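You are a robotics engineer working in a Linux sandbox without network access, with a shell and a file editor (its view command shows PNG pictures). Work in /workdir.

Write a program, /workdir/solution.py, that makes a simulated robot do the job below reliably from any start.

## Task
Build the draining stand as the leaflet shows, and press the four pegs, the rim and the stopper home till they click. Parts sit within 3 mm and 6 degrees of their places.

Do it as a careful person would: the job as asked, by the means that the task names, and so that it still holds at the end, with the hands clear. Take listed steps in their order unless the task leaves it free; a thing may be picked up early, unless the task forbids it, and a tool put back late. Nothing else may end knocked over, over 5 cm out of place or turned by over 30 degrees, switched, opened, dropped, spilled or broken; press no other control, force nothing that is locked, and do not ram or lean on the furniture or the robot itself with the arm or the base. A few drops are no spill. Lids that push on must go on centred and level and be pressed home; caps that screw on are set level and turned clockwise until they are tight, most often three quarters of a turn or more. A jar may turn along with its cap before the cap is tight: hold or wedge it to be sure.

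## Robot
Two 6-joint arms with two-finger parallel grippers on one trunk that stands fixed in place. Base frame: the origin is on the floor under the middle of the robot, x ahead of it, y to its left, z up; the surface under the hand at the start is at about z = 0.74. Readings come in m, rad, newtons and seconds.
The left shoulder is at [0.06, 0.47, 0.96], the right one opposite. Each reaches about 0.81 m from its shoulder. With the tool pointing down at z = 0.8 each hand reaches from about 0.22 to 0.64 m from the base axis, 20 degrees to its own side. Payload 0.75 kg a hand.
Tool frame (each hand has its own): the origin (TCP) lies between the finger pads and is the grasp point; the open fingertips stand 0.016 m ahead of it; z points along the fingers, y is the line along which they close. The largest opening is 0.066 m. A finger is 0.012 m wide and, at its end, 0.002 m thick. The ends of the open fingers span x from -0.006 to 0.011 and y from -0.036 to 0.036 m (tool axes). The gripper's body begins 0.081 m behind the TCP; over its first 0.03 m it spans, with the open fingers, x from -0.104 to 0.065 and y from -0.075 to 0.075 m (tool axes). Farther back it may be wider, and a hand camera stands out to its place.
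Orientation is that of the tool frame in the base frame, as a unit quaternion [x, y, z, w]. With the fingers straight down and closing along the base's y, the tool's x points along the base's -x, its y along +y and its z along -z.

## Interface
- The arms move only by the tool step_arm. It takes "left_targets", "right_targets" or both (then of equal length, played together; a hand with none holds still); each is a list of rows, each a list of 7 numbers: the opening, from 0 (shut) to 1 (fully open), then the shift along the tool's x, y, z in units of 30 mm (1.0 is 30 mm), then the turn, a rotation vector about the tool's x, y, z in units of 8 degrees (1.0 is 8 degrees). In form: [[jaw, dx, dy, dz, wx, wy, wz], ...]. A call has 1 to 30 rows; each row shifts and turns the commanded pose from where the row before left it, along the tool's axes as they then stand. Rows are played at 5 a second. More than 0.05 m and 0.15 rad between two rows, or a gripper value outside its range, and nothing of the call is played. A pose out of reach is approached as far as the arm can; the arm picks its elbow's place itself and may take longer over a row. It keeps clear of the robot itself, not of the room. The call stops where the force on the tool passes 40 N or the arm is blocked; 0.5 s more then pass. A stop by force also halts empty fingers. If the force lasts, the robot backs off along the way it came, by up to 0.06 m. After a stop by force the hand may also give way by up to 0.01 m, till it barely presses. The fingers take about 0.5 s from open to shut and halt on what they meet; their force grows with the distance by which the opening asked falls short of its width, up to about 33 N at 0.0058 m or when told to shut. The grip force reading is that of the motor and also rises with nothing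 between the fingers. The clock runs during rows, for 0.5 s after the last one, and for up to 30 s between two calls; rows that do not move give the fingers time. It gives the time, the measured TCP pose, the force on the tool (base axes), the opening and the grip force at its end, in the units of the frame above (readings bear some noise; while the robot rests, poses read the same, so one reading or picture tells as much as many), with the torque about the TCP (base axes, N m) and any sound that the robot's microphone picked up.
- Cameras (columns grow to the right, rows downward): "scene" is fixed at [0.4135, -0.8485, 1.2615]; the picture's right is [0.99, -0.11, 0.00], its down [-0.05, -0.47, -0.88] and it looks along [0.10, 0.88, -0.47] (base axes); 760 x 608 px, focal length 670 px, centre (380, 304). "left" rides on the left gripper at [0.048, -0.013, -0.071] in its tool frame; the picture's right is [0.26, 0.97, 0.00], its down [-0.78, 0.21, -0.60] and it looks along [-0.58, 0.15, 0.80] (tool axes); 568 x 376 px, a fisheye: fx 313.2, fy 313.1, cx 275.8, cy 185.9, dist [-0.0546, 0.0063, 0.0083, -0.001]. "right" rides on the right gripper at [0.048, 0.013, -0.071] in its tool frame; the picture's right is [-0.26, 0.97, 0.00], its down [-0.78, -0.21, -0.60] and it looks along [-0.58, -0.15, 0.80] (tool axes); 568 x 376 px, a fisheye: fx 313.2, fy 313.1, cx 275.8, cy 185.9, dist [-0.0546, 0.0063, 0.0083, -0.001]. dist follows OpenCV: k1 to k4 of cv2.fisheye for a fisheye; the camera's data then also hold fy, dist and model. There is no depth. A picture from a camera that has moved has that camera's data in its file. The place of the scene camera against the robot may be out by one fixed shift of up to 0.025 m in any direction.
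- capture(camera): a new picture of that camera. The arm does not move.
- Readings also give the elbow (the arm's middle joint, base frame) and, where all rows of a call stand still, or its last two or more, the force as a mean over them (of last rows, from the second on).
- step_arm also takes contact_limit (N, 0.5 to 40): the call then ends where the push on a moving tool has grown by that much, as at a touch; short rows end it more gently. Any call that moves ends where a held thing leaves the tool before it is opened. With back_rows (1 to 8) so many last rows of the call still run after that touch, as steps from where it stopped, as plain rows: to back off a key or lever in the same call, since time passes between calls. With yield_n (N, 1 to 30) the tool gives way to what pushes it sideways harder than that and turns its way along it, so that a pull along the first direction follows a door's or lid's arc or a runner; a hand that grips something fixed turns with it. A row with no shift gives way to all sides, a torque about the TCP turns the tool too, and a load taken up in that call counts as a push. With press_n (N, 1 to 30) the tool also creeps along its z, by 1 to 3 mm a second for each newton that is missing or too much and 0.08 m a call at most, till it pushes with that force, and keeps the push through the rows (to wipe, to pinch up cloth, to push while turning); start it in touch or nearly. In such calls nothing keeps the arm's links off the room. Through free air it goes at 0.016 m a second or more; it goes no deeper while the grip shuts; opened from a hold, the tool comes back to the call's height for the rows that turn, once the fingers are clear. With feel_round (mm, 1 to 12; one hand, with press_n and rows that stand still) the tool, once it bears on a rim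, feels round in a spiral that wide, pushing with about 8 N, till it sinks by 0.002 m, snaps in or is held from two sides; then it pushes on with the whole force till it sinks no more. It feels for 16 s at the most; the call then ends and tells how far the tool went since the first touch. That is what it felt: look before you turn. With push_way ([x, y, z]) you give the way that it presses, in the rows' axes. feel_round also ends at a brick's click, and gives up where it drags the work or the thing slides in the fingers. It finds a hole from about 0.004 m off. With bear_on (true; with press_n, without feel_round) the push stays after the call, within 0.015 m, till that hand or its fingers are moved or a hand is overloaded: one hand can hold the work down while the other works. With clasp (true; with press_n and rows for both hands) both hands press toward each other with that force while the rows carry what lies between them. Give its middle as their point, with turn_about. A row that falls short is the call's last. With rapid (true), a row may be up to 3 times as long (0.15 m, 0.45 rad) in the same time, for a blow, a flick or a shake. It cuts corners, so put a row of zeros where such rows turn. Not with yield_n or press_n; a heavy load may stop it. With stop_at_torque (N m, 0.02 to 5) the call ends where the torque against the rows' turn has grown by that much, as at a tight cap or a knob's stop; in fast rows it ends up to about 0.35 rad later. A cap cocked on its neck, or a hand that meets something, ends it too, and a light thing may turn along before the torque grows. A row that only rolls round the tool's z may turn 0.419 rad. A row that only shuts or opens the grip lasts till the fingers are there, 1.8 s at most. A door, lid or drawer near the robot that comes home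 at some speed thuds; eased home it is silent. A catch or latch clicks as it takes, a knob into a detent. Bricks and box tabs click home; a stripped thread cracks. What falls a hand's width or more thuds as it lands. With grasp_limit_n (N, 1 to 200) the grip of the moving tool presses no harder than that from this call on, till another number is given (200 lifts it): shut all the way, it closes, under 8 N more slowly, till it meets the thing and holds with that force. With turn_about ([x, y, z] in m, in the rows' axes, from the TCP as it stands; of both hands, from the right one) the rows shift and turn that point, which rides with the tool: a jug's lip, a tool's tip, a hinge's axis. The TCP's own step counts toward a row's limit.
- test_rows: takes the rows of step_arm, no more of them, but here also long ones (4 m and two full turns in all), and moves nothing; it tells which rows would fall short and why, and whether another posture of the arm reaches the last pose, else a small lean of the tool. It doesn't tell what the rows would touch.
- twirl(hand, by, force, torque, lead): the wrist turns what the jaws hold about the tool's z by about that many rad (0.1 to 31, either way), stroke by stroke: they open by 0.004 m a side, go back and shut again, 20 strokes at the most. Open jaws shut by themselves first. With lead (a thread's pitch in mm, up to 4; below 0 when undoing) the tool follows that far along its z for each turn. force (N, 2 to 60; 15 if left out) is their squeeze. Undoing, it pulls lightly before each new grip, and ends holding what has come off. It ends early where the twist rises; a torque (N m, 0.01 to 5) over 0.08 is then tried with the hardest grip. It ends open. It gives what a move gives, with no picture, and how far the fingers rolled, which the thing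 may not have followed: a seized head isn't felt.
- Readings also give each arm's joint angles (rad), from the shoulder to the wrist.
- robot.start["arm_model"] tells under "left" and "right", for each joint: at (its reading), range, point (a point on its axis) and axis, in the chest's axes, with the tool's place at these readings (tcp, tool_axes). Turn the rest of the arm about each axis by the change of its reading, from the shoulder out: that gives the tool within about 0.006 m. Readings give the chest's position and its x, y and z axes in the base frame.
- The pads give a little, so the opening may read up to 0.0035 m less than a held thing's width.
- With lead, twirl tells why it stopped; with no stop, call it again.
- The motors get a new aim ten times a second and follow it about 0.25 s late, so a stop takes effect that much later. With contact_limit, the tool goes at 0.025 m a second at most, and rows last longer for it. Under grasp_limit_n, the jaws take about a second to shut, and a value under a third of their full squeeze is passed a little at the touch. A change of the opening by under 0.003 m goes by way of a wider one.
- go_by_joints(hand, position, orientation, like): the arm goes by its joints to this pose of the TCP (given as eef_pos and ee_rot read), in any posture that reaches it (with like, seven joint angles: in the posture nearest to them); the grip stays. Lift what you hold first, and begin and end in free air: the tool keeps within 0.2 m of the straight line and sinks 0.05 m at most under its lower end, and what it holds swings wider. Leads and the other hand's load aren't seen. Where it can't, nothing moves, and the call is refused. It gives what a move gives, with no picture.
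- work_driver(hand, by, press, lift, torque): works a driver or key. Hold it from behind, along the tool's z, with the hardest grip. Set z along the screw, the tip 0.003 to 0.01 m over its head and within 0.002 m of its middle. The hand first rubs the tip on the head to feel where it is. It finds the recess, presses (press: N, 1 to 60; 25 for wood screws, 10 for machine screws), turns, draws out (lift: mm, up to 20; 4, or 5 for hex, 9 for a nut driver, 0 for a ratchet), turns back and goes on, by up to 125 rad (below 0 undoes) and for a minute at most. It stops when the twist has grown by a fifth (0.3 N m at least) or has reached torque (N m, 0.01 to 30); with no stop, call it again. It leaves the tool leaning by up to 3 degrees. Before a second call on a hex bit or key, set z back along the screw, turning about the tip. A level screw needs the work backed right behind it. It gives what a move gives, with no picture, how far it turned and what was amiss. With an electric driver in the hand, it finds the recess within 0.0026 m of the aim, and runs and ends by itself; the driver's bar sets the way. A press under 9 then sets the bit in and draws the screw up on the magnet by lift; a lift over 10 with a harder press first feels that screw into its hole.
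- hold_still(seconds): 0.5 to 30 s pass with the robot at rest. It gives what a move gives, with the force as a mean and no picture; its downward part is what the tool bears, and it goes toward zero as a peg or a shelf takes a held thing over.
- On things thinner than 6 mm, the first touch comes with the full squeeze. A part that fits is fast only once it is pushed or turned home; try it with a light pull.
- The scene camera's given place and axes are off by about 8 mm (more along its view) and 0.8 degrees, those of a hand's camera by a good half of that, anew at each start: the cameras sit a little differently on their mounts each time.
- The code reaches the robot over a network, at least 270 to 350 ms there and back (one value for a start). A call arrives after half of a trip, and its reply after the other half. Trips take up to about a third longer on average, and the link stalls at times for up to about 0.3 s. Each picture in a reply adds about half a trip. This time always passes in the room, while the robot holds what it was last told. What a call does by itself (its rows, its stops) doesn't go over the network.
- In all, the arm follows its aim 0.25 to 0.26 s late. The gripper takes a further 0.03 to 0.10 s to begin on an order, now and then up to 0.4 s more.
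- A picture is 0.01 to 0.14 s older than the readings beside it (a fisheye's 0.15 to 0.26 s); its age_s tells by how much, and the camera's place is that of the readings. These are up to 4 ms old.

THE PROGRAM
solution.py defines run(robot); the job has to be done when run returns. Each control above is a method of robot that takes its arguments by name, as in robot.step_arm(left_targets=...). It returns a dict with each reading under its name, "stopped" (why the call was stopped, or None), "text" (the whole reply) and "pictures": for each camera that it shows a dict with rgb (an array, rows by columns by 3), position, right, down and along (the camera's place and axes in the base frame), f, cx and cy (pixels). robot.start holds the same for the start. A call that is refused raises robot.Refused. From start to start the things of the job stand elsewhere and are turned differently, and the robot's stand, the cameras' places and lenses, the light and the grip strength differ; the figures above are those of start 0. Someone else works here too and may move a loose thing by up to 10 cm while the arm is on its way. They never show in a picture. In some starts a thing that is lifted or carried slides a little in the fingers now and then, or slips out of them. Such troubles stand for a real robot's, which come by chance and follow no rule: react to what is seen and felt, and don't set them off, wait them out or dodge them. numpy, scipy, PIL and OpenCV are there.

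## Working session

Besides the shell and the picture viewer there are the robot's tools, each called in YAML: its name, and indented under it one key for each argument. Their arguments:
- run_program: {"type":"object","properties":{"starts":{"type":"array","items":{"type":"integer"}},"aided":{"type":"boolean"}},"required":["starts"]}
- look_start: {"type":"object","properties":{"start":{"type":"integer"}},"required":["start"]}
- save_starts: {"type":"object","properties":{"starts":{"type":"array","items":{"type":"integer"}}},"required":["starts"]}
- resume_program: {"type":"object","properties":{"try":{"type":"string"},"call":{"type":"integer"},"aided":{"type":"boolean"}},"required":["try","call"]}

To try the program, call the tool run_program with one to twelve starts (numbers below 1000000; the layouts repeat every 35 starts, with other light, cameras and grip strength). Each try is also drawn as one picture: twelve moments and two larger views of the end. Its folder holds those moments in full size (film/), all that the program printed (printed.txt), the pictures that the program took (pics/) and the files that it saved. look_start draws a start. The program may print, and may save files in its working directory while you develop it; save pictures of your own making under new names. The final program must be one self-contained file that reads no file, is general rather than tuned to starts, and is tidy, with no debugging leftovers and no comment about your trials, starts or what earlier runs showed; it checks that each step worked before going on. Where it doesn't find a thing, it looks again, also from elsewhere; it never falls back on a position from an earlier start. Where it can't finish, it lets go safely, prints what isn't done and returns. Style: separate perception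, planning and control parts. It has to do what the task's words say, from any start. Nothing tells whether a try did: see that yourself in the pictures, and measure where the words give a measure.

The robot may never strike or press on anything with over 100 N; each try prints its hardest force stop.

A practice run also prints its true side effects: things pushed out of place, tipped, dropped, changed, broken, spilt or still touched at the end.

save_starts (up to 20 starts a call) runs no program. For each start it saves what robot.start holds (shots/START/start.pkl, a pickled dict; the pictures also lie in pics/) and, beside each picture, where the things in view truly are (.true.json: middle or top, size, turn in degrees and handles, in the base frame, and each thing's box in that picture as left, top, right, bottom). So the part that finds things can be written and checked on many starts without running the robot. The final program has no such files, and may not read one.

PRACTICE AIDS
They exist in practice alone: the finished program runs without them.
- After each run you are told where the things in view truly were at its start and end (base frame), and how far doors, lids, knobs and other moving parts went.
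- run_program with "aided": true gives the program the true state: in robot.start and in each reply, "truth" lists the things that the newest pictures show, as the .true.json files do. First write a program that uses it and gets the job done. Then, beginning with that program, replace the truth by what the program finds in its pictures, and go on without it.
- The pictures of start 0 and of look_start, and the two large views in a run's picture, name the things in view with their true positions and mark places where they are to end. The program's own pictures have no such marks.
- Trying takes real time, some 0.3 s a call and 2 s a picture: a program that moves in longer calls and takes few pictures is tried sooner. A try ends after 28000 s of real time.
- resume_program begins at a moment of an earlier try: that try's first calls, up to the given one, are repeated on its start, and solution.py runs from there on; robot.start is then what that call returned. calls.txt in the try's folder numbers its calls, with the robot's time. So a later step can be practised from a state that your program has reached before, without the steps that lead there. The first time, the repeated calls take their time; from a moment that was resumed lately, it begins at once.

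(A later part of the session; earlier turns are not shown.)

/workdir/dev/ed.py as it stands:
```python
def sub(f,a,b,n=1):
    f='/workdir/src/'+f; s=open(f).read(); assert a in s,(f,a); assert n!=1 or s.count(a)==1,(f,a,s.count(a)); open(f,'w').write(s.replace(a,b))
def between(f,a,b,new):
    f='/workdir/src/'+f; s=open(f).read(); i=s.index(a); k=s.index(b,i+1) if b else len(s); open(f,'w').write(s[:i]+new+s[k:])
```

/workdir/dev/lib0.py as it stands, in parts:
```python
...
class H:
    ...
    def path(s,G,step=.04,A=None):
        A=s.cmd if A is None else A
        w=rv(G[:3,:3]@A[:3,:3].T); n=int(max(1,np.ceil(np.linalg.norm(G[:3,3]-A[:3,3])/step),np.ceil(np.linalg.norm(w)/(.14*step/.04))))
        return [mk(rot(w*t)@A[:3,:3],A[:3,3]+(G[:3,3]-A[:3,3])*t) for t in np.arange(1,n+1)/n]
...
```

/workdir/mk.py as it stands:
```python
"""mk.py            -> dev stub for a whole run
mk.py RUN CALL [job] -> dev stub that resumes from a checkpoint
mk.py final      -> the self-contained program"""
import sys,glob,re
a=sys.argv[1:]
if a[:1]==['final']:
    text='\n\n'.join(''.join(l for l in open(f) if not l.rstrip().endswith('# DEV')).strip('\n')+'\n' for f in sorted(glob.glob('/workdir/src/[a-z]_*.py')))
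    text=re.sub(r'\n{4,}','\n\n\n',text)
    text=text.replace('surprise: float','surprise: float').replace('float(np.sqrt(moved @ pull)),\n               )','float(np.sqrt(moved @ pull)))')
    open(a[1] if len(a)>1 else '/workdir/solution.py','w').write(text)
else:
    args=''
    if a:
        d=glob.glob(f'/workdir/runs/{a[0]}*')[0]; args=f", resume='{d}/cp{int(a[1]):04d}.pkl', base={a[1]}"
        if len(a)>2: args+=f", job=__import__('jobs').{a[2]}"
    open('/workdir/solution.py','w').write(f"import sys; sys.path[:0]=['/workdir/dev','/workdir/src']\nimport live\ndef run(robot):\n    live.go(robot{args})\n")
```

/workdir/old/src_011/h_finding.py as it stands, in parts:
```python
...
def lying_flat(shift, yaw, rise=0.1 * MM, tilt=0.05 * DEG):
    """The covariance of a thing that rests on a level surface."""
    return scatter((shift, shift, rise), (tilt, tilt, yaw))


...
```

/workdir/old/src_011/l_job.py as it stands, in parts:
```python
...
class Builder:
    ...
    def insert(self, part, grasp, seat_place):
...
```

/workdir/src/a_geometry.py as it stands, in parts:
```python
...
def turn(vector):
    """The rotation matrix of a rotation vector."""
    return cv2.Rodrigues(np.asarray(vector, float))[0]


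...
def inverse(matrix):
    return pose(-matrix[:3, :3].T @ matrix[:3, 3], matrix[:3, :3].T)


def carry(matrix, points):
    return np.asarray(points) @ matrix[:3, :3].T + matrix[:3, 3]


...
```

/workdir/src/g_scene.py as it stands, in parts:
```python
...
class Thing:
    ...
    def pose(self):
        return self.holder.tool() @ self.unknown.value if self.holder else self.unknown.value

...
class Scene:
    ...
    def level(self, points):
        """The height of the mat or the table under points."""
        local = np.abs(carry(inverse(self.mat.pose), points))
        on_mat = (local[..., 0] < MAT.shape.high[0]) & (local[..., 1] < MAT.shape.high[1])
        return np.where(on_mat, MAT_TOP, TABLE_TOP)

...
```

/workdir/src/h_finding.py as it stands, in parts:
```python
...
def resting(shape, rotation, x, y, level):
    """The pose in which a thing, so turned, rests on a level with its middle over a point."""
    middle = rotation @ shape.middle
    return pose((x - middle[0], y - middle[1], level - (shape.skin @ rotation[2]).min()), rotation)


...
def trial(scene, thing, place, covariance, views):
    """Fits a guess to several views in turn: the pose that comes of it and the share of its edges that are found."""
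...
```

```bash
                hook('say', f'SETBACK {setback}')  # DEV
        return False

    def build(self):
        if not self.stretches and not self.persist(self.take_stock, attempts=3):
            return
        for steps in self.stretches:
            hook('checkpoint', self, None)  # DEV
            if not any(step.done for step in steps):
                self.persist(self.bring_base, steps, attempts=4)
            for step in steps:
                if not step.done: hook('checkpoint', self, step.part)  # DEV
                if not step.done and not self.persist(self.mount, step, attempts=9):
                    return

    def finish(self, attempt):
        """Puts down whatever is still held and takes both hands clear."""
        self.handler.recover()
        for thing in filter(None, map(self.scene.held, self.scene.arms)):
            self.handler.discard(thing)
        for arm in self.scene.arms:
            self.crew.park(arm)

    def work(self):
        self.build()
        self.persist(self.finish, attempts=3)
        left = [step.part.kind.name for steps in self.stretches for step in steps if not step.done]
        if left or not self.stretches:
            print("Not done:", ", ".join(left) or "the whole stand")
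        else:
            print("The stand is built.")


def run(robot):
    Builder(robot).work()
EOF
cat > /tmp/p2.py <<'EOF'
import sys; sys.path.insert(0,'/workdir/dev')
from ed import *
between('l_job.py','    def tool_over(self','    def bring_over','')
sub('j_grasping.py','''    def nearest_place(self):''','''    def tool(self, turned, height):
        """The tool's pose that holds the part some millimetres above its seat, turned as it is in a given pose."""
        kind = self.part.kind
        shift = feet_of(kind, self.place).mean(axis=0) - feet_of(kind, turned).mean(axis=0) + height * MM * EZ
        return shifted(turned, shift) @ inverse(self.part.unknown.value)

    def nearest_place(self):''')
sub('i_planning.py','def vantage(scene, arm, points, own=(), beside=(), keep_off=(), seed=0, nearest=0.13):','def vantage(scene, arm, points, own, beside, keep_off, random, nearest=0.13):')
sub('i_planning.py','    random, count = np.random.default_rng(seed), 4000\n','    count = 4000\n')
EOF
python /tmp/p2.py
python - <<'EOF'
s=open('/workdir/dev/live.py').read()
i=s.index("    def on(name,*a):"); k=s.index("    HOOKS[:]=[on]")
s=s[:i]+'''    def on(name,*a):
        n=R.n+base
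        if name=='say': print(n,a[0],file=say)
        elif name=='observed' and a[0].surveyed:
            S,v=a; fits=v.fits
            if not hasattr(v,'n'): v.n=n-(1 if R.last==[v.arm.name,S.other(v.arm).name] else 0)
            cv2.imwrite(f'{out}/ov/{v.n:04d}{v.arm.name[0]}.jpg',draw(v.picture,fits,1.5,f'{v.n} {v.arm.name}'),[1,85])
            pickle.dump(dict(n=v.n-base,arm=v.arm.name,cam=v.picture.pose,blocked=np.packbits(v.picture.blocked),things=[(t.kind.name,t.found,t.pose,t.holder and t.holder.name,t.rests_on is S.base,f.agreement if f else None,f.found if f else 0,f.share if f else 0) for t in S.things for f in [fits.get(t)]]),obs); obs.flush()
            last[v.arm.name]=fits
        elif name=='checkpoint':
            print(n,'== checkpoint',a[1].kind.name if a[1] else '',f'real {time.time()-t0:.0f} cpu {time.process_time()-c0:.0f}',file=say)
            if save: P(open(f'{out}/cp{n:04d}.pkl','wb')).dump(a[0])
        elif name=='held':
            b,t,seen=a; f=last[t.holder.name].get(t); print(n,f'   held {f.agreement if f else -1:.2f} gap {t.holder.gap*1e3:.1f}',file=say)
        elif name=='report':
            b,st,tag=a; e=st.errors(); arm=st.part.holder; ag=' '.join(f'{k[0]}{f[st.part].agreement:.2f}' for k,f in last.items() if f.get(st.part)) if tag[:4] in('over','left') else ''
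            print(n,f'   {tag}: miss {e[0]*1e3:.2f} h {e[1]*1e3:.1f} tilt {e[2]/DEG:.1f} {ag}',(f'F {np.array(b.hands[arm].reply[arm.name+"_contact_force"])} gap {arm.gap*1e3:.1f}' if arm else ''),file=say)
        elif name=='found': print(n,'   found',a[1].kind.name,round(a[2],2),a[1].middle*1e3,f'T{angle_between(a[1].pose[:3,2],EZ)/DEG:.0f}',file=say)
        elif name=='trail': trail.write(f'{n} {a[0].arm.name} odd {a[1]:.1f} {a[2]*1e3}\\n')
    last={}; trail=open(out+'/trail.txt','w',buffering=1)
'''+s[k:]
s=s.replace('job or Builder.build','job or Builder.work')
open('/workdir/dev/live.py','w').write(s)
s=open('/workdir/dev/rec.py').read()
s=s.replace("s.n=0; s.put('start'","s.n=0; s.last=[]; s.put('start'").replace("            s.n+=1\n            try:","            s.n+=1; s.last=s.last[-1:]+[kw.get('camera')]\n            try:")
s=s.replace("s.n=0; s.upto=","s.n=0; s.last=[]; s.upto=").replace("            s.n+=1; nm,k,rep","            s.n+=1; s.last=s.last[-1:]+[kw.get('camera')]; nm,k,rep")
open('/workdir/dev/rec.py','w').write(s)
s=open('/workdir/dev/t3.py').read()
s=s.replace("seen.__setitem__(a[1],a[2]) if n=='observed' else ","").replace("seen[v]","v.fits")
open('/workdir/dev/t3.py','w').write(s)
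EOF
cd dev && (timeout 500 python t3.py 0 15 17 20 21 24 > /tmp/a.txt 2>&1 & timeout 500 python t3.py 28 29 33 34 6 7 > /tmp/b.txt 2>&1; wait; cut -c1-330 /tmp/a.txt /tmp/b.txt)
```

```text
0 agree 0.74 time 6+11 yaw -90.4 base [ 9 -5  0] T0/0 hoop [ 9 -6 -2] T0/0 peg [ 7 -5 -1] T0/0
    peg bar 0.55 [10 -4  0] T7/0 | rail 0.86 [11 -5 -1] T1/0 | rail 0.80 [10 -5 -1] T1/0 | sleeve 0.60 [ 7 -2  0] T90/90 | rim 0.75 at [ 505.81 -243.1   759.5 ] T0 | grid 0.85 [ 7 -2 -1] T0/0 | stopper 0.72 at [ 445.01 -120.37  761.82] T0
15 agree 0.75 time 6+12 yaw -90.1 base [ 2 -4  0] T0/0 hoop [ 2 -4 -3] T0/0 peg [ 1 -4  0] T0/0
    peg bar 0.69 [ 2 -4 -1] T1/0 | rail 0.92 [ 3 -4 -1] T0/0 | rail 0.86 [ 2 -4 -1] T0/0 | sleeve 0.81 [ 2 -3  0] T0/0 | rim 0.79 at [ 452.58 -281.89  759.49] T0 | grid 0.87 [ 2 -3 -1] T0/0 | stopper 0.89 at [ 594.85 -311.18  751.78] T90
17 agree 0.72 time 6+12 yaw -89.3 base [ 0 -1  0] T0/0 hoop [ 0 -2 -2] T1/0 peg [ 2  0 -1] T0/0
    peg bar 0.70 [ 1 -2  0] T0/0 | rail 0.87 [ 1 -2  0] T1/0 | rail 0.85 [ 1 -3  0] T1/0 | sleeve 0.71 [ 2  0 -1] T0/0 | rim 0.86 at [ 339.82 -330.12  758.91] T0 | grid 0.74 [ 1  0 -1] T1/0 | stopper 0.66 at [ 408.85 -201.8   761.69] T0
20 agree 0.72 time 6+15 yaw -90.9 base [  0 -10   0] T0/0 hoop [  4 -10  -2] T1/0 peg [ -3 -10  -1] T1/0
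    peg bar 0.70 [ 0 -7  0] T0/0 | rail 0.91 [ 3 -8  0] T1/0 | rail 0.83 [  8 -10   0] T0/0 | sleeve 0.83 [-2 -8  0] T0/0 | rim 0.74 at [ 402.23 -298.47  759.56] T0 | grid 0.70 [-2 -6  0] T31/31 | stopper 0.80 at [ 505.33 -212.37  761.88] T0
21 agree 0.73 time 6+11 yaw -90.1 base [-9 -2  0] T0/0 hoop [-9 -2 -2] T1/0 peg [-9 -1  0] T0/0
    peg bar 0.80 [-8 -1  0] T0/0 | rail 0.86 [-8 -2  0] T1/0 | rail 0.80 [-8 -2  0] T1/0 | sleeve 0.72 [-9  0  0] T0/0 | rim 0.78 at [ 359.78 -398.43  755.5 ] T20 | grid 0.90 [-9 -1 -1] T0/0 | stopper 0.94 at [ 320.65 -133.62  761.95] T0
24 agree 0.72 time 6+10 yaw -90.4 base [-5 -5  0] T0/0 hoop [-3 -5 -2] T0/0 peg [-6 -4 -1] T0/0
    peg bar 0.72 [-4 -4  0] T0/0 | rail 0.82 [-2 -5  0] T1/0 | rail 0.77 [-1 -7  0] T0/0 | sleeve 0.71 [-7 -1  0] T90/90 | rim 0.75 at [ 457.55 -311.44  759.8 ] T1 | grid 0.76 [-8 -3 -1] T1/0 | stopper 0.80 at [ 323.66 -113.52  762.22] T0
28 agree 0.72 time 6+13 yaw -89.6 base [-13   4   0] T0/0 hoop [-14   4  -2] T0/0 peg [-12   5  -1] T1/0
    peg bar 0.75 [-12   3   0] T1/0 | rail 0.84 [-15   3   0] T1/0 | rail 0.84 [-15   2   0] T28/29 | sleeve 0.75 [-11   4   0] T0/0 | rim 0.79 at [ 582.88 -355.47  748.66] T1 | grid 0.81 [-10   4  -1] T0/0 | stopper 0.65 at [ 518.9  -302.02  761.75] T0
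29 agree 0.74 time 7+12 yaw 95.0 base [ 3 -8 -1] T0/0 hoop [ 7 -8 -1] T0/0 peg [ 0 -9 -1] T0/0
    peg bar 0.62 [ 4 -5  0] T0/0 | rail 0.90 [10 -6  1] T1/0 | rail 0.89 [ 11 -11   0] T0/0 | sleeve 0.83 [-3 -6  0] T0/0 | rim 0.87 at [ 334.29 -349.51  759.62] T1 | grid 0.81 [-4 -7 -1] T19/19 | stopper 0.83 at [ 361.69 -120.18  762.05] T0
33 agree 0.77 time 6+14 yaw -90.5 base [ 3 -6  0] T0/0 hoop [ 5 -6 -2] T0/0 peg [ 1 -5  0] T0/0
    peg bar 0.62 [ 3 -3  0] T0/0 | rail 0.86 [ 7 -4 -1] T0/0 | rail 0.84 [ 5 -3  0] T0/0 | sleeve 0.66 [-1 -6 -1] T15/14 | rim 0.77 at [ 319.59 -222.72  759.94] T0 | grid 0.89 [ 0 -5 -1] T0/0 | stopper 0.91 at [ 396.61 -229.19  761.85] T0
34 agree 0.69 time 7+11 yaw -90.1 base [1 1 0] T0/0 hoop [ 2  2 -2] T0/0 peg [ 2  1 -1] T0/0
    peg bar 0.74 [2 2 0] T0/0 | rail 0.91 [2 1 0] T0/0 | rail 0.78 [3 2 0] T1/0 | sleeve 0.66 [1 3 0] T90/90 | rim 0.82 at [ 459.23 -271.78  760.  ] T1 | grid 0.71 [ 1  2 -1] T0/0 | stopper 0.80 at [ 390.57 -218.53  762.06] T0
6 agree 0.74 time 6+13 yaw -89.8 base [ 2 -3  0] T0/0 hoop [ 3 -3 -2] T0/0 peg [ 2 -3  0] T0/0
    peg bar 0.65 [ 3 -3  0] T0/0 | rail 0.90 [ 3 -4 -1] T0/0 | rail 0.87 [ 2 -3  0] T0/0 | sleeve 0.71 [ 2 -3  0] T0/0 | rim 0.79 at [ 356.96 -164.04  759.57] T0 | grid 0.82 [ 2 -2  0] T0/0 | stopper 0.88 at [279.88 -23.58 761.88] T0
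7 agree 0.73 time 6+15 yaw -90.2 base [ 0 -2  0] T0/0 hoop [ 0 -2 -2] T0/0 peg [-1 -2 -1] T0/0
    peg bar 0.65 [ 0 -1  0] T0/0 | rail 0.83 [ 0 -2  0] T1/0 | rail 0.80 [ 0 -2 -1] T26/29 | sleeve 0.81 [-1  0 -1] T13/13 | rim 0.84 at [ 460.   -376.08  759.34] T0 | grid 0.81 [-1 -1 -1] T0/0 | stopper 0.91 at [ 710.52 -375.6   751.68] T90
```

```bash
cd /workdir && cat > /tmp/p3.py <<'EOF'
import sys; sys.path.insert(0,'/workdir/dev')
from ed import *
between('h_finding.py','''    levels = scene.level(carry(resting(shape, rotation, x, y, 0), shape.skin))''','def trial(','''    on_mat = np.mean(scene.level(carry(resting(shape, rotation, x, y, 0), shape.skin)) > TABLE_TOP)
    local = carry(inverse(scene.mat.pose), (x, y, 0))
    beyond = np.abs(local[:2]) - MAT.shape.high[:2]
    shift, yaw = (9 * MM, 12 * DEG) if kind is SLEEVE else (4 * MM, 4 * DEG if shape.size > 0.06 else 12 * DEG)
    flat = [level for level, possible in ((MAT_TOP, on_mat > 0.3), (TABLE_TOP, on_mat < 0.2)) if possible]
    options = [(resting(shape, rotation, x, y, level), lying_flat(shift, yaw, 0.2 * MM, 0.2 * DEG), 1.0) for level in flat]
    if 0 < on_mat < 0.75:
        axis = int(np.argmax(beyond))
        hinge = np.cross(EZ, scene.mat.pose[:3, axis] * np.sign(local[axis]))
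        reach = np.ptp(shape.skin @ rotation.T @ np.cross(hinge, EZ))
        for share in (0.95, 0.5):
            tilt = np.arctan2(MAT_TOP - TABLE_TOP, share * reach)
            place = resting(shape, turn(hinge * tilt) @ rotation, x, y, TABLE_TOP)
            options.append((place, lying_flat(shift, yaw, 1.5 * MM, 0.3 * tilt), 0.9 if beyond.max() > -4 * MM else 0.75))
    return options


''')
EOF
python /tmp/p3.py; cd dev; timeout 100 python t3.py 0 | cut -c1-300; cd ..; python mk.py; python -m pyflakes src/l_job.py 2>&1 | head -3
```

```text
0 agree 0.74 time 6+10 yaw -90.5 base [ 9 -6  0] T0/0 hoop [10 -6 -2] T0/0 peg [ 7 -5 -1] T0/0
    peg bar 0.50 [ 9 -4  0] T0/0 | rail 0.86 [11 -6 -1] T1/0 | rail 0.80 [11 -6 -1] T1/0 | sleeve 0.60 [ 6 -3  0] T90/90 | rim 0.75 at [ 505.4  -243.86  759.51] T0 | grid 0.85 [ 7 -3 -1] T0/0 | stopper 0.72 at [ 444.75 -120.98  761.82] T0
python3.13: No module named pyflakes
```

run_program:
  starts: [78,70,77,99]

```text
start 78: the program ran to its end; ended at 1019 s after 433 calls; force stops 0; side effects: none; picture: runs/012_start78/film.png
truly, at the start (base frame, m): draining base middle [0.525, 0.015, 0.763], turned -90.0 degrees; plate rail middle [0.365, 0.28, 0.761], turned -90.0 degrees; plate rail middle [0.42, 0.28, 0.761], turned -90.0 degrees; peg bar middle [0.37, 0.015, 0.762], turned -90.0 degrees; plate hoop middle [0.55, 0.385, 0.802], turned -90.0 degrees; plate hoop middle [0.55, 0.349, 0.802], turned -90.0 degrees; plate hoop middle [0.55, 0.313, 0.802], turned -90.0 degrees; plate hoop middle [0.55, 0.277, 0.802], turned -90.0 degrees; plate hoop middle [0.55, 0.241, 0.802], turned -90.0 degrees; plate hoop middle [0.55, 0.205, 0.802], turned -90.0 degrees; drain grid middle [0.398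, -0.308, 0.756], turned 3.0 degrees; cutlery sleeve middle [0.481, -0.283, 0.794], turned 14.0 degrees; glass peg middle [0.585, -0.197, 0.806], turned -90.0 degrees; glass peg middle [0.585, -0.242, 0.806], turned -90.0 degrees; glass peg middle [0.585, -0.287, 0.806], turned -90.0 degrees; glass peg middle [0.585, -0.332, 0.806], turned -90.0 degrees
truly, at the end (base frame, m): draining base middle [0.426, 0.016, 0.763], turned -90.0 degrees; plate rail middle [0.429, 0.05, 0.769], turned -90.0 degrees; plate rail middle [0.499, 0.049, 0.769], turned 89.0 degrees; peg bar middle [0.365, 0.05, 0.77], turned -90.0 degrees; plate hoop middle [0.464, 0.119, 0.806], turned -90.0 degrees; plate hoop middle [0.464, 0.092, 0.806], turned -90.0 degrees; plate hoop middle [0.464, 0.064, 0.806], turned -90.0 degrees; plate hoop middle [0.463, 0.036, 0.806], turned -90.0 degrees; plate hoop middle [0.463, 0.008, 0.806], turned -90.0 degrees; plate hoop middle [0.463, -0.02, 0.806], turned -90.0 degrees; cutlery sleeve middle [0.47, -0.088, 0.802], turned 19.0 degrees; glass peg middle [0.365, 0.117, 0.814], turned -74.0 degrees; glass peg middle [0.365, 0.072, 0.814], turned -107.0 degrees; glass peg middle [0.365, 0.029, 0.814], turned -92.0 degrees; glass peg middle [0.365, -0.015, 0.814], turned -45.0 degrees; sleeve rim middle [0.47, -0.088, 0.846], turned -5.0 degrees
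Setback: the grid cannot be put in as it was held.
The stand is built.

start 70: the program ran to its end; ended at 1427 s after 633 calls; force stops 0; side effects: none; picture: runs/012_start70/film.png
truly, at the start (base frame, m): draining base middle [0.525, 0.065, 0.763], turned -90.0 degrees; plate rail middle [0.365, 0.33, 0.761], turned -90.0 degrees; plate rail middle [0.42, 0.33, 0.761], turned -90.0 degrees; peg bar middle [0.329, 0.007, 0.762], turned -90.0 degrees; plate hoop middle [0.55, 0.435, 0.802], turned -90.0 degrees; plate hoop middle [0.55, 0.399, 0.802], turned -90.0 degrees; plate hoop middle [0.55, 0.363, 0.802], turned -90.0 degrees; plate hoop middle [0.55, 0.327, 0.802], turned -90.0 degrees; plate hoop middle [0.55, 0.291, 0.802], turned -90.0 degrees; plate hoop middle [0.55, 0.255, 0.802], turned -90.0 degrees; drain grid middle [0.381, -0.257, 0.756], turned -68.0 degrees; cutlery sleeve middle [0.498, -0.407, 0.768], turned 174.0 degrees; glass peg middle [0.585, -0.147, 0.806], turned -90.0 degrees; glass peg middle [0.585, -0.192, 0.806], turned -90.0 degrees; glass peg middle [0.585, -0.237, 0.806], turned -90.0 degrees; glass peg middle [0.585, -0.282, 0.806], turned -90.0 degrees
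truly, at the end (base frame, m): draining base middle [0.48, 0.068, 0.763], turned -89.0 degrees; plate rail middle [0.482, 0.102, 0.769], turned -89.0 degrees; plate rail middle [0.552, 0.103, 0.769], turned -89.0 degrees; peg bar middle [0.418, 0.102, 0.77], turned -89.0 degrees; plate hoop middle [0.516, 0.173, 0.806], turned -89.0 degrees; plate hoop middle [0.517, 0.145, 0.806], turned 90.0 degrees; plate hoop middle [0.517, 0.117, 0.806], turned -89.0 degrees; plate hoop middle [0.517, 0.089, 0.806], turned -89.0 degrees; plate hoop middle [0.517, 0.061, 0.806], turned -89.0 degrees; plate hoop middle [0.518, 0.033, 0.806], turned -89.0 degrees; cutlery sleeve middle [0.526, -0.035, 0.802], turned -145.0 degrees; glass peg middle [0.417, 0.168, 0.814], turned -3.0 degrees; glass peg middle [0.418, 0.124, 0.814], turned 2.0 degrees; glass peg middle [0.418, 0.08, 0.814], turned 3.0 degrees; glass peg middle [0.418, 0.036, 0.814], turned -109.0 degrees; sleeve rim middle [0.526, -0.035, 0.846], turned -160.0 degrees
Setback: the grid cannot be put in as it was held.
Setback: the peg does not enter its seat.
Setback: the peg does not enter its seat.
Setback: the peg does not enter its seat.
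Setback: the peg does not enter its seat.
Setback: the peg does not enter its seat.
Setback: the peg does not come to hang over its seat.
Setback: the peg does not enter its seat.
Setback: the peg sticks on its way home.
Setback: the peg does not enter its seat.
Setback: the peg does not enter its seat.
Setback: the peg does not enter its seat.
The stand is built.

start 77: the program ran to its end; ended at 295 s after 97 calls; force stops 0; side effects: none; picture: runs/012_start77/film.png
truly, at the start (base frame, m): draining base middle [0.575, 0.015, 0.763], turned -90.0 degrees; plate rail middle [0.362, 0.193, 0.758], turned -95.0 degrees; plate rail middle [0.461, 0.303, 0.761], turned 83.0 degrees; peg bar middle [0.388, -0.043, 0.762], turned -83.0 degrees; plate hoop middle [0.6, 0.385, 0.802], turned -90.0 degrees; plate hoop middle [0.6, 0.349, 0.802], turned -90.0 degrees; plate hoop middle [0.6, 0.313, 0.802], turned -90.0 degrees; plate hoop middle [0.6, 0.277, 0.802], turned -90.0 degrees; plate hoop middle [0.6, 0.241, 0.802], turned -90.0 degrees; plate hoop middle [0.6, 0.205, 0.802], turned -90.0 degrees; drain grid middle [0.434, -0.228, 0.756], turned -41.0 degrees; cutlery sleeve middle [0.594, -0.419, 0.788], turned 105.0 degrees; glass peg middle [0.635, -0.197, 0.806], turned -90.0 degrees; glass peg middle [0.635, -0.242, 0.806], turned -90.0 degrees; glass peg middle [0.635, -0.287, 0.806], turned -90.0 degrees; glass peg middle [0.635, -0.332, 0.806], turned -90.0 degrees
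truly, at the end (base frame, m): draining base middle [0.517, 0.015, 0.763], turned -89.0 degrees; plate rail middle [0.389, 0.293, 0.761], turned -89.0 degrees; plate rail middle [0.461, 0.303, 0.761], turned 83.0 degrees; peg bar middle [0.539, -0.26, 0.762], turned -89.0 degrees; plate hoop middle [0.6, 0.385, 0.802], turned -90.0 degrees; plate hoop middle [0.6, 0.349, 0.802], turned -90.0 degrees; plate hoop middle [0.6, 0.313, 0.802], turned -90.0 degrees; plate hoop middle [0.6, 0.277, 0.802], turned -90.0 degrees; plate hoop middle [0.6, 0.241, 0.802], turned -90.0 degrees; plate hoop middle [0.6, 0.205, 0.802], turned -90.0 degrees; drain grid middle [0.434, -0.228, 0.756], turned -41.0 degrees; cutlery sleeve middle [0.594, -0.419, 0.788], turned 105.0 degrees; glass peg middle [0.635, -0.197, 0.806], turned -90.0 degrees; glass peg middle [0.635, -0.242, 0.806], turned -90.0 degrees; glass peg middle [0.635, -0.287, 0.806], turned -90.0 degrees; glass peg middle [0.635, -0.332, 0.806], turned -90.0 degrees
Setback: the rail cannot be put in as it was held.
Setback: no hand can take the rail to its seat.
Setback: no hand can take the rail to its seat.
Setback: no hand can take the rail to its seat.
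Setback: no hand can take the rail to its seat.
Setback: no hand can take the rail to its seat.
Setback: no hand can take the rail to its seat.
Setback: no hand can take the rail to its seat.
Setback: no hand can take the rail to its seat.
Not done: rail, rail, hoop, hoop, hoop, hoop, hoop, hoop, grid, sleeve, rim, stopper, peg bar, peg, peg, peg, peg

start 99: the program ran to its end; ended at 104 s after 36 calls; force stops 0; side effects: none; picture: runs/012_start99/film.png
truly, at the start (base frame, m): draining base middle [0.541, -0.003, 0.763], turned 96.0 degrees; plate rail middle [0.368, 0.337, 0.761], turned -85.0 degrees; plate rail middle [0.603, 0.456, 0.749], turned -12.0 degrees; peg bar middle [0.37, 0.015, 0.762], turned -90.0 degrees; plate hoop middle [0.55, 0.385, 0.802], turned -90.0 degrees; plate hoop middle [0.55, 0.349, 0.802], turned -90.0 degrees; plate hoop middle [0.55, 0.313, 0.802], turned -90.0 degrees; plate hoop middle [0.55, 0.277, 0.802], turned -90.0 degrees; plate hoop middle [0.55, 0.241, 0.802], turned -90.0 degrees; plate hoop middle [0.55, 0.205, 0.802], turned -90.0 degrees; drain grid middle [0.51, -0.399, 0.751], turned 8.0 degrees; cutlery sleeve middle [0.49, -0.32, 0.794], turned -90.0 degrees; glass peg middle [0.585, -0.197, 0.806], turned -90.0 degrees; glass peg middle [0.585, -0.242, 0.806], turned -90.0 degrees; glass peg middle [0.585, -0.287, 0.806], turned -90.0 degrees; glass peg middle [0.585, -0.332, 0.806], turned -90.0 degrees
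truly, at the end (base frame, m): draining base middle [0.541, -0.003, 0.763], turned 96.0 degrees; plate rail middle [0.368, 0.337, 0.761], turned -85.0 degrees; plate rail middle [0.603, 0.456, 0.749], turned -12.0 degrees; peg bar middle [0.37, 0.015, 0.762], turned -90.0 degrees; plate hoop middle [0.55, 0.385, 0.802], turned -90.0 degrees; plate hoop middle [0.55, 0.349, 0.802], turned -90.0 degrees; plate hoop middle [0.55, 0.313, 0.802], turned -90.0 degrees; plate hoop middle [0.55, 0.277, 0.802], turned -90.0 degrees; plate hoop middle [0.55, 0.241, 0.802], turned -90.0 degrees; plate hoop middle [0.55, 0.205, 0.802], turned -90.0 degrees; drain grid middle [0.51, -0.399, 0.751], turned 8.0 degrees; cutlery sleeve middle [0.49, -0.32, 0.794], turned -90.0 degrees; glass peg middle [0.585, -0.197, 0.806], turned -90.0 degrees; glass peg middle [0.585, -0.242, 0.806], turned -90.0 degrees; glass peg middle [0.585, -0.287, 0.806], turned -90.0 degrees; glass peg middle [0.585, -0.332, 0.806], turned -90.0 degrees
Setback: no hand can take the rail to its seat.
Setback: no hand can take the rail to its seat.
Setback: no hand can take the rail to its seat.
Setback: no hand can take the rail to its seat.
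Setback: no hand can take the rail to its seat.
Setback: no hand can take the rail to its seat.
Setback: no hand can take the rail to its seat.
Setback: no hand can take the rail to its seat.
Setback: no hand can take the rail to its seat.
Not done: rail, rail, hoop, hoop, hoop, hoop, hoop, hoop, grid, sleeve, rim, stopper, peg bar, peg, peg, peg, peg
```

```bash
cd /workdir; cut -c1-150 runs/012_start78/say.txt | grep -v settle
```

```text
34 stock 0.74 cast [ 0.05 -0.08] [ 0.01 -0.1 ]
34    found peg bar 0.7 [368.86  12.19 761.88] T0
34    found rail 0.91 [365.4  278.47 760.87] T0
34    found rail 0.9 [420.98 277.59 760.57] T0
34    found sleeve 0.72 [ 477.44 -287.2   794.13] T0
34    found rim 0.77 [ 468.27 -413.54  747.91] T0
34    found grid 0.69 [ 393.5  -310.8   755.54] T0
34    found stopper 0.78 [ 396.84 -250.03  761.95] T0
34 == checkpoint  real 95 cpu 20
34 base shift [-100.84    0.      0.  ]
34  aside peg bar to [440.45 461.31 740.  ] yaw 0
34  grip peg bar left cost 0.0 (0, 0, 11) lean 0 gap 45
41    gripped 27.2 of 28
43    held 0.63 gap 27.2
50  grip base left cost 0.4 (0, -97.5, 12.5) lean 10 gap 21
55    gripped 3.7 of 4
60    hauled [425.15  12.46 752.68] -90.8
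60 == checkpoint rail real 211 cpu 43
60  grip rail left cost 0.4 (0, 0, 10) lean 20 gap 39
65    gripped 21.1 of 22
67    held 0.84 gap 21.1
69    watch 0.12 -> 0.71
72    over ['base', 'rail']: miss 2.82 h 27.2 tilt 2.8 l0.86 r0.80 F [-2.1  2.   0.2] gap 21.1
74    aligned: miss 0.58 h 17.2 tilt 0.1  F [ 4.1 -2.2 -3.5] gap 21.1
75    pecked: miss 0.32 h 6.3 tilt 0.2  F [-8.4  6.9  0.4] gap 21.1
76    press 3: miss 0.15 h 1.3 tilt 0.5  F [-8.2  7.4 13.3] gap 21.1
80    left True False rel [-33.75  71.8    6.94]: miss 0.36 h 0.3 tilt 0.2 l0.80 r0.93 
80 == checkpoint rail real 263 cpu 46
80  grip rail left cost 0.0 (0, 0, 10) lean 0 gap 39
86    gripped 21.1 of 22
88    held 0.95 gap 21.1
90    watch 0.00 -> 0.56
93    over ['base', 'rail']: miss 1.40 h 29.2 tilt 1.1 l0.88 r0.59 F [-4.7  6.9 -0.4] gap 21.1
95    aligned: miss 0.73 h 17.3 tilt 0.1  F [ 6.8 -7.6 -2.3] gap 21.1
96    pecked: miss 0.66 h 5.6 tilt 0.2  F [-2.7  3.1 -0.5] gap 21.1
97    press 3: miss 0.52 h 0.6 tilt 0.2  F [ 0.4  1.9 12.9] gap 21.1
101    left True False rel [-34.12   1.64   7.19]: miss 0.27 h 0.5 tilt 0.3 l0.95 r0.91 
101 == checkpoint hoop real 312 cpu 48
101  grip hoop left cost 0.9 (0, 0, 86) lean 30 gap 25
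107    gripped 7.0 of 8
109    held 0.76 gap 7.0
111    watch 0.00 -> 0.70
114    over ['base', 'hoop']: miss 1.34 h 33.9 tilt 1.0 l0.72 r0.88 F [-2.1  2.8 -0.9] gap 7.0
117    aligned: miss 1.20 h 20.1 tilt 0.4  F [ 10.6 -17.5  -0.3] gap 7.0
118    pecked: miss 0.19 h 9.5 tilt 0.1  F [ 3.7 -6.   0.8] gap 7.0
119    press 3: miss 1.09 h 0.3 tilt 0.0  F [-2.8  4.4  9.9] gap 7.0
123    left True False rel [35.85 36.76  7.55]: miss 0.50 h 0.2 tilt 0.3 l0.99 r0.92 
123 == checkpoint hoop real 372 cpu 52
123  grip hoop left cost 0.5 (0, 0, 86) lean 30 gap 25
128    gripped 6.7 of 8
130    held 0.82 gap 6.7
131    watch 0.29 -> 0.63
134    over ['base', 'hoop']: miss 1.55 h 32.6 tilt 0.7 l0.75 r0.93 F [ 3.7 -5.3  1.3] gap 6.7
137    aligned: miss 1.09 h 23.2 tilt 0.2  F [ 1.9 -3.3  0.6] gap 6.7
138    pecked: miss 0.85 h 11.8 tilt 0.2  F [ 0.5 -1.3  1.5] gap 6.7
139    press 3: miss 1.24 h 0.4 tilt 0.4  F [ 2.7 -4.6 11.4] gap 6.7
143    left True False rel [ 6.79 36.3   7.55]: miss 1.47 h 0.3 tilt 0.8 l0.83 r0.94 
143 == checkpoint hoop real 427 cpu 55
143  grip hoop left cost 0.3 (0, 0, 86) lean 20 gap 25
149    gripped 6.7 of 8
151    held 0.93 gap 6.7
152    watch 0.50 -> 0.66
154    over ['base', 'hoop']: miss 1.75 h 32.3 tilt 0.4 l0.91 r0.94 F [-5.3  9.1 -2.6] gap 6.7
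157    aligned: miss 0.76 h 20.6 tilt 0.2  F [-6.4  8.3 -3.1] gap 6.7
158    pecked: miss 1.18 h 9.8 tilt 0.3  F [ 7.2 -8.6  1.1] gap 6.7
159    press 3: miss 0.84 h -0.1 tilt 0.3  F [-3.4  5.  10.1] gap 6.7
163    left True False rel [-21.12  35.5    7.55]: miss 1.31 h 0.2 tilt 0.5 l0.83 r0.97 
163 == checkpoint hoop real 484 cpu 58
163  grip hoop left cost 0.2 (0, 0, 86) lean 10 gap 25
169    gripped 6.7 of 8
171    held 0.97 gap 6.7
172    watch 0.32 -> 0.56
175    over ['base', 'hoop']: miss 0.36 h 33.4 tilt 0.2 l0.90 r0.87 F [-1.7  2.6 -0.5] gap 6.7
178    aligned: miss 0.95 h 22.3 tilt 0.2  F [-8.   8.4 -2.1] gap 6.7
179    pecked: miss 2.28 h 16.0 tilt 0.5  F [-6.7  6.2  0.1] gap 6.7
182    aligned: miss 0.72 h 20.5 tilt 0.2  F [-5.8  7.8 -0.7] gap 6.7
183    pecked: miss 0.79 h 10.6 tilt 0.1  F [-7.6  8.8 -2. ] gap 6.7
184    press 3: miss 1.19 h -0.2 tilt 0.3  F [ 9.8 -9.9 15. ] gap 6.7
188    left True False rel [-48.5   36.07   7.22]: miss 0.50 h 0.1 tilt 0.4 l0.89 r0.93 
188 == checkpoint hoop real 554 cpu 61
188  grip hoop left cost 0.1 (0, 0, 86) lean 10 gap 25
193    gripped 6.8 of 8
195    held 0.94 gap 6.8
196    watch 0.50 -> 0.53
198    over ['base', 'hoop']: miss 0.65 h 33.4 tilt 0.4 l0.93 r0.96 F [ 3.7 -3.2  0.8] gap 6.8
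201    aligned: miss 1.45 h 20.0 tilt 0.3  F [-8.   8.8 -2.5] gap 6.8
202    pecked: miss 0.87 h 10.5 tilt 0.3  F [0.  1.3 0.2] gap 6.8
203    press 3: miss 1.41 h -0.6 tilt 0.2  F [ 7.4 -6.6 14.4] gap 6.8
207    left True False rel [-75.65  36.73   7.45]: miss 0.35 h 0.3 tilt 0.5 l0.81 r0.95 
207 == checkpoint hoop real 600 cpu 63
207  grip hoop left cost 0.0 (0, 0, 86) lean 0 gap 25
209    MOVED hoop [-0.41 -1.04 -2.17 -0.68  0.4  -0.47] agr 0.86
212    gripped 6.8 of 8
214    held 0.97 gap 6.8
215    watch 0.09 -> 0.59
219    over ['base', 'hoop']: miss 2.06 h 35.7 tilt 0.8 l1.00 r0.98 F [-6.9  5.4 -1.6] gap 6.8
222    aligned: miss 1.42 h 21.7 tilt 0.3  F [-4.4  4.1 -0.7] gap 6.8
223    pecked: miss 0.37 h 9.2 tilt 0.2  F [ 5.3 -5.   1.3] gap 6.8
224    press 3: miss 1.56 h -0.1 tilt 0.3  F [ 4.7 -3.5 15.6] gap 6.8
228    left True False rel [-103.62   36.87    7.7 ]: miss 0.11 h 0.2 tilt 0.2 l0.90 r0.97 
228 == checkpoint  real 657 cpu 66
228 base shift [-0.  0.  0.]
228 == checkpoint grid real 657 cpu 66
228  grip grid right cost 0.6 (0, 0, 4.8) lean 0 gap 66
233    gripped 48.0 of 49
235    held 0.81 gap 48.0
242 SETBACK the grid cannot be put in as it was held
242  grip grid right cost 0.6 (0, 0, 4.8) lean 0 gap 66
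247    gripped 47.6 of 49
249    held 0.75 gap 47.6
250    watch 0.13 -> 0.56
253    over ['base', 'grid']: miss 0.51 h 28.5 tilt 2.1 l0.74 r0.47 F [ 7.7  6.9 -0.5] gap 47.6
256    aligned: miss 1.10 h 16.6 tilt 0.2  F [13.1 11.5 -2.7] gap 47.6
257    pecked: miss 0.79 h 7.4 tilt 0.1  F [-2.4 -3.6 -0.1] gap 47.6
261    left True False rel [103.9   44.91   6.58]: miss 0.10 h -0.2 tilt 1.4 l0.78 r0.67 
261 == checkpoint sleeve real 729 cpu 70
261  grip sleeve right cost 0.1 (0, 0, 72) lean 10 gap 66
263    MOVED sleeve [ 0.02  0.79 -1.47  0.29 -0.04 -0.  ] agr 0.92
266    gripped 55.7 of 57
268    held 0.66 gap 55.7
270    watch 0.00 -> 0.64
273    over ['base', 'sleeve']: miss 0.72 h 26.1 tilt 0.5 l0.97 r0.56 F [9.2 6.9 0.8] gap 55.7
276    aligned: miss 0.26 h 17.9 tilt 0.1  F [ 0.5 -0.4 -0.7] gap 55.7
277    pecked: miss 0.52 h 6.7 tilt 0.2  F [0.4 0.2 0. ] gap 55.7
278    press 3: miss 0.29 h -0.3 tilt 0.1  F [ 1.1  0.7 14.2] gap 55.7
282    left True False rel [105.42  45.18   6.13]: miss 1.56 h -0.7 tilt 0.8 l0.80 r0.72 
282 == checkpoint rim real 787 cpu 73
282  grip rim right cost 0.0 (0, 0, 12) lean 8 gap 66
285    MOVED rim [-1.14  1.58  1.23  3.85 -0.29 -0.01] agr 0.89
288    gripped 56.3 of 57.6
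290    held 0.72 gap 56.3
292    watch 0.00 -> 0.65
295    over ['base', 'rim']: miss 2.24 h 21.7 tilt 0.4 l0.79 r0.66 F [-5.5 -4.8 -2.8] gap 56.3
297    aligned: miss 0.62 h 10.1 tilt 0.1  F [-4.3 -4.6 -3.6] gap 56.3
298    heard snap
298    pecked: miss 0.45 h 1.3 tilt 0.1  F [-9.1 -9.2 -2.5] gap 56.3
299    press 3: miss 0.86 h 1.0 tilt 0.1  F [ 2.1  2.7 13.2] gap 56.3
303    MOVED rim [ 0.31 -0.38 -0.06  1.24  0.    0.  ] agr 0.76
303    left True True rel [103.78  44.73  85.09]: miss 1.06 h 0.8 tilt 0.9 l0.76 r0.87 
303 == checkpoint stopper real 847 cpu 75
303  grip stopper right cost 0.0 (0, 0, 12) lean 0 gap 41
308    gripped 22.9 of 24
310    held 0.92 gap 22.9
311    watch 0.00 -> 0.66
314    over ['base', 'stopper']: miss 1.16 h 28.9 tilt 0.9 l0.97 r1.00 F [3.1 2.5 0.9] gap 22.9
317    aligned: miss 0.59 h 17.6 tilt 0.2  F [ 5.4  6.4 -1.2] gap 22.9
318    pecked: miss 0.31 h 8.3 tilt 0.1  F [-8.4 -8.7  0.3] gap 22.9
319    heard snap
319    press 3: miss 0.29 h -0.2 tilt 0.1  F [ 0.5 -0.3 13.5] gap 22.9
323    left True True rel [103.7  -54.73   6.98]: miss 0.11 h 0.2 tilt 0.8 l1.00 r1.00 
323 == checkpoint  real 900 cpu 78
323 base shift [-0.  0.  0.]
323 == checkpoint peg bar real 900 cpu 78
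323  grip peg bar left cost 0.0 (0, 0, 11) lean 0 gap 45
328    gripped 27.3 of 28
330    held 0.71 gap 27.3
332    watch 0.00 -> 0.54
335    over ['base', 'peg bar']: miss 1.58 h 26.9 tilt 0.5 l0.61 r0.60 F [ 2.  -3.3  1.1] gap 27.3
336    aligned: miss 0.44 h 17.4 tilt 0.1  F [-3.1  4.1 -0.2] gap 27.3
337    pecked: miss 0.14 h 6.4 tilt 0.1  F [ 3.7 -4.  -0.1] gap 27.3
338    press 3: miss 0.13 h 0.2 tilt 0.1  F [-1.9  3.3 12.8] gap 27.3
342    left True False rel [-34.07 -62.48   6.87]: miss 0.70 h 0.3 tilt 0.4 l0.72 r0.84 
342 == checkpoint peg real 954 cpu 82
342  grip peg right cost 0.6 (0, 0, 91) lean 30 gap 31
347    gripped 12.8 of 13.8
349    held 0.77 gap 12.8
351    watch 0.00 -> 0.96
354    over ['base', 'peg']: miss 4.58 h 33.2 tilt 1.4 l0.69 r0.91 F [ 3.6  4.8 -0.4] gap 12.8
357    aligned: miss 1.74 h 24.6 tilt 0.4  F [ 7.6 13.2 -0.5] gap 12.8
358    pecked: miss 1.22 h 14.6 tilt 0.2  F [-4.2 -7.1 -0.3] gap 12.8
359    heard snap
359    press 3: miss 3.57 h 3.7 tilt 0.5  F [ 2.7  4.3 12.7] gap 12.8
363    left True True rel [-100.26  -61.75   10.68]: miss 0.71 h 3.9 tilt 1.1 l0.64 r0.85 
363 == checkpoint peg real 1111 cpu 87
363  grip peg right cost 0.3 (0, 0, 91) lean 20 gap 31
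365    watch 0.00 -> 0.32
370    gripped 12.6 of 13.8
372    held 0.56 gap 12.6
374    watch 0.00 -> 0.66
377    MOVED peg [ 0.72 -0.72 -0.78  0.32 -0.89  0.  ] agr 0.80
377    over ['base', 'peg']: miss 2.38 h 36.0 tilt 0.3 l0.80 r0.89 F [-3.7 -8.5 -1.2] gap 12.6
379    aligned: miss 0.19 h 23.6 tilt 0.1  F [-3.6 -6.  -4.2] gap 12.6
380    pecked: miss 0.34 h 14.4 tilt 0.2  F [ -6.2 -11.6  -2.1] gap 12.6
381    heard snap
381    press 3: miss 2.15 h 2.9 tilt 0.5  F [-3.  -5.9 11.7] gap 12.6
385    left True True rel [-56.92 -62.06  10.79]: miss 1.08 h 4.0 tilt 0.2 l0.70 r0.82 
385 == checkpoint peg real 1309 cpu 93
385  grip peg right cost 0.1 (0, 0, 91) lean 10 gap 31
387    watch 0.00 -> 0.25
393    gripped 12.6 of 13.8
395    held 0.45 gap 12.6
398    watch 0.00 -> 0.70
401    over ['base', 'peg']: miss 0.84 h 35.1 tilt 0.6 l0.81 r0.85 F [1. 2. 1.] gap 12.6
404    aligned: miss 0.33 h 22.0 tilt 0.1  F [-0.2  1.2 -1.4] gap 12.6
405    pecked: miss 0.59 h 14.9 tilt 0.2  F [-2.3 -4.7  0.9] gap 12.6
406    heard snap
406    press 3: miss 2.62 h 3.4 tilt 0.6  F [-2.5 -3.7 12.7] gap 12.6
410    left True True rel [-12.2 -61.8  10.7]: miss 0.63 h 3.9 tilt 0.7 l0.78 r0.79 
410 == checkpoint peg real 1508 cpu 98
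410  grip peg right cost 0.0 (0, 0, 91) lean 0 gap 31
412    watch 0.00 -> 0.00
416    gripped 12.5 of 13.8
418    held 0.23 gap 12.5
421    over ['base', 'peg']: miss 1.92 h 36.6 tilt 0.3 l0.90 r0.71 F [1.8 2.  0.6] gap 12.5
424    aligned: miss 1.58 h 21.9 tilt 0.4  F [10.5 15.8  0.6] gap 12.5
425    pecked: miss 0.38 h 13.4 tilt 0.1  F [-1.7 -2.3 -2.3] gap 12.5
426    heard snap
426    press 3: miss 2.11 h 3.8 tilt 0.5  F [ 2.8  5.  16.1] gap 12.5
430    left True True rel [ 32.04 -61.84  10.4 ]: miss 0.61 h 3.6 tilt 0.7 l0.77 r0.68 
433 == checkpoint  real 1656 cpu 100
```

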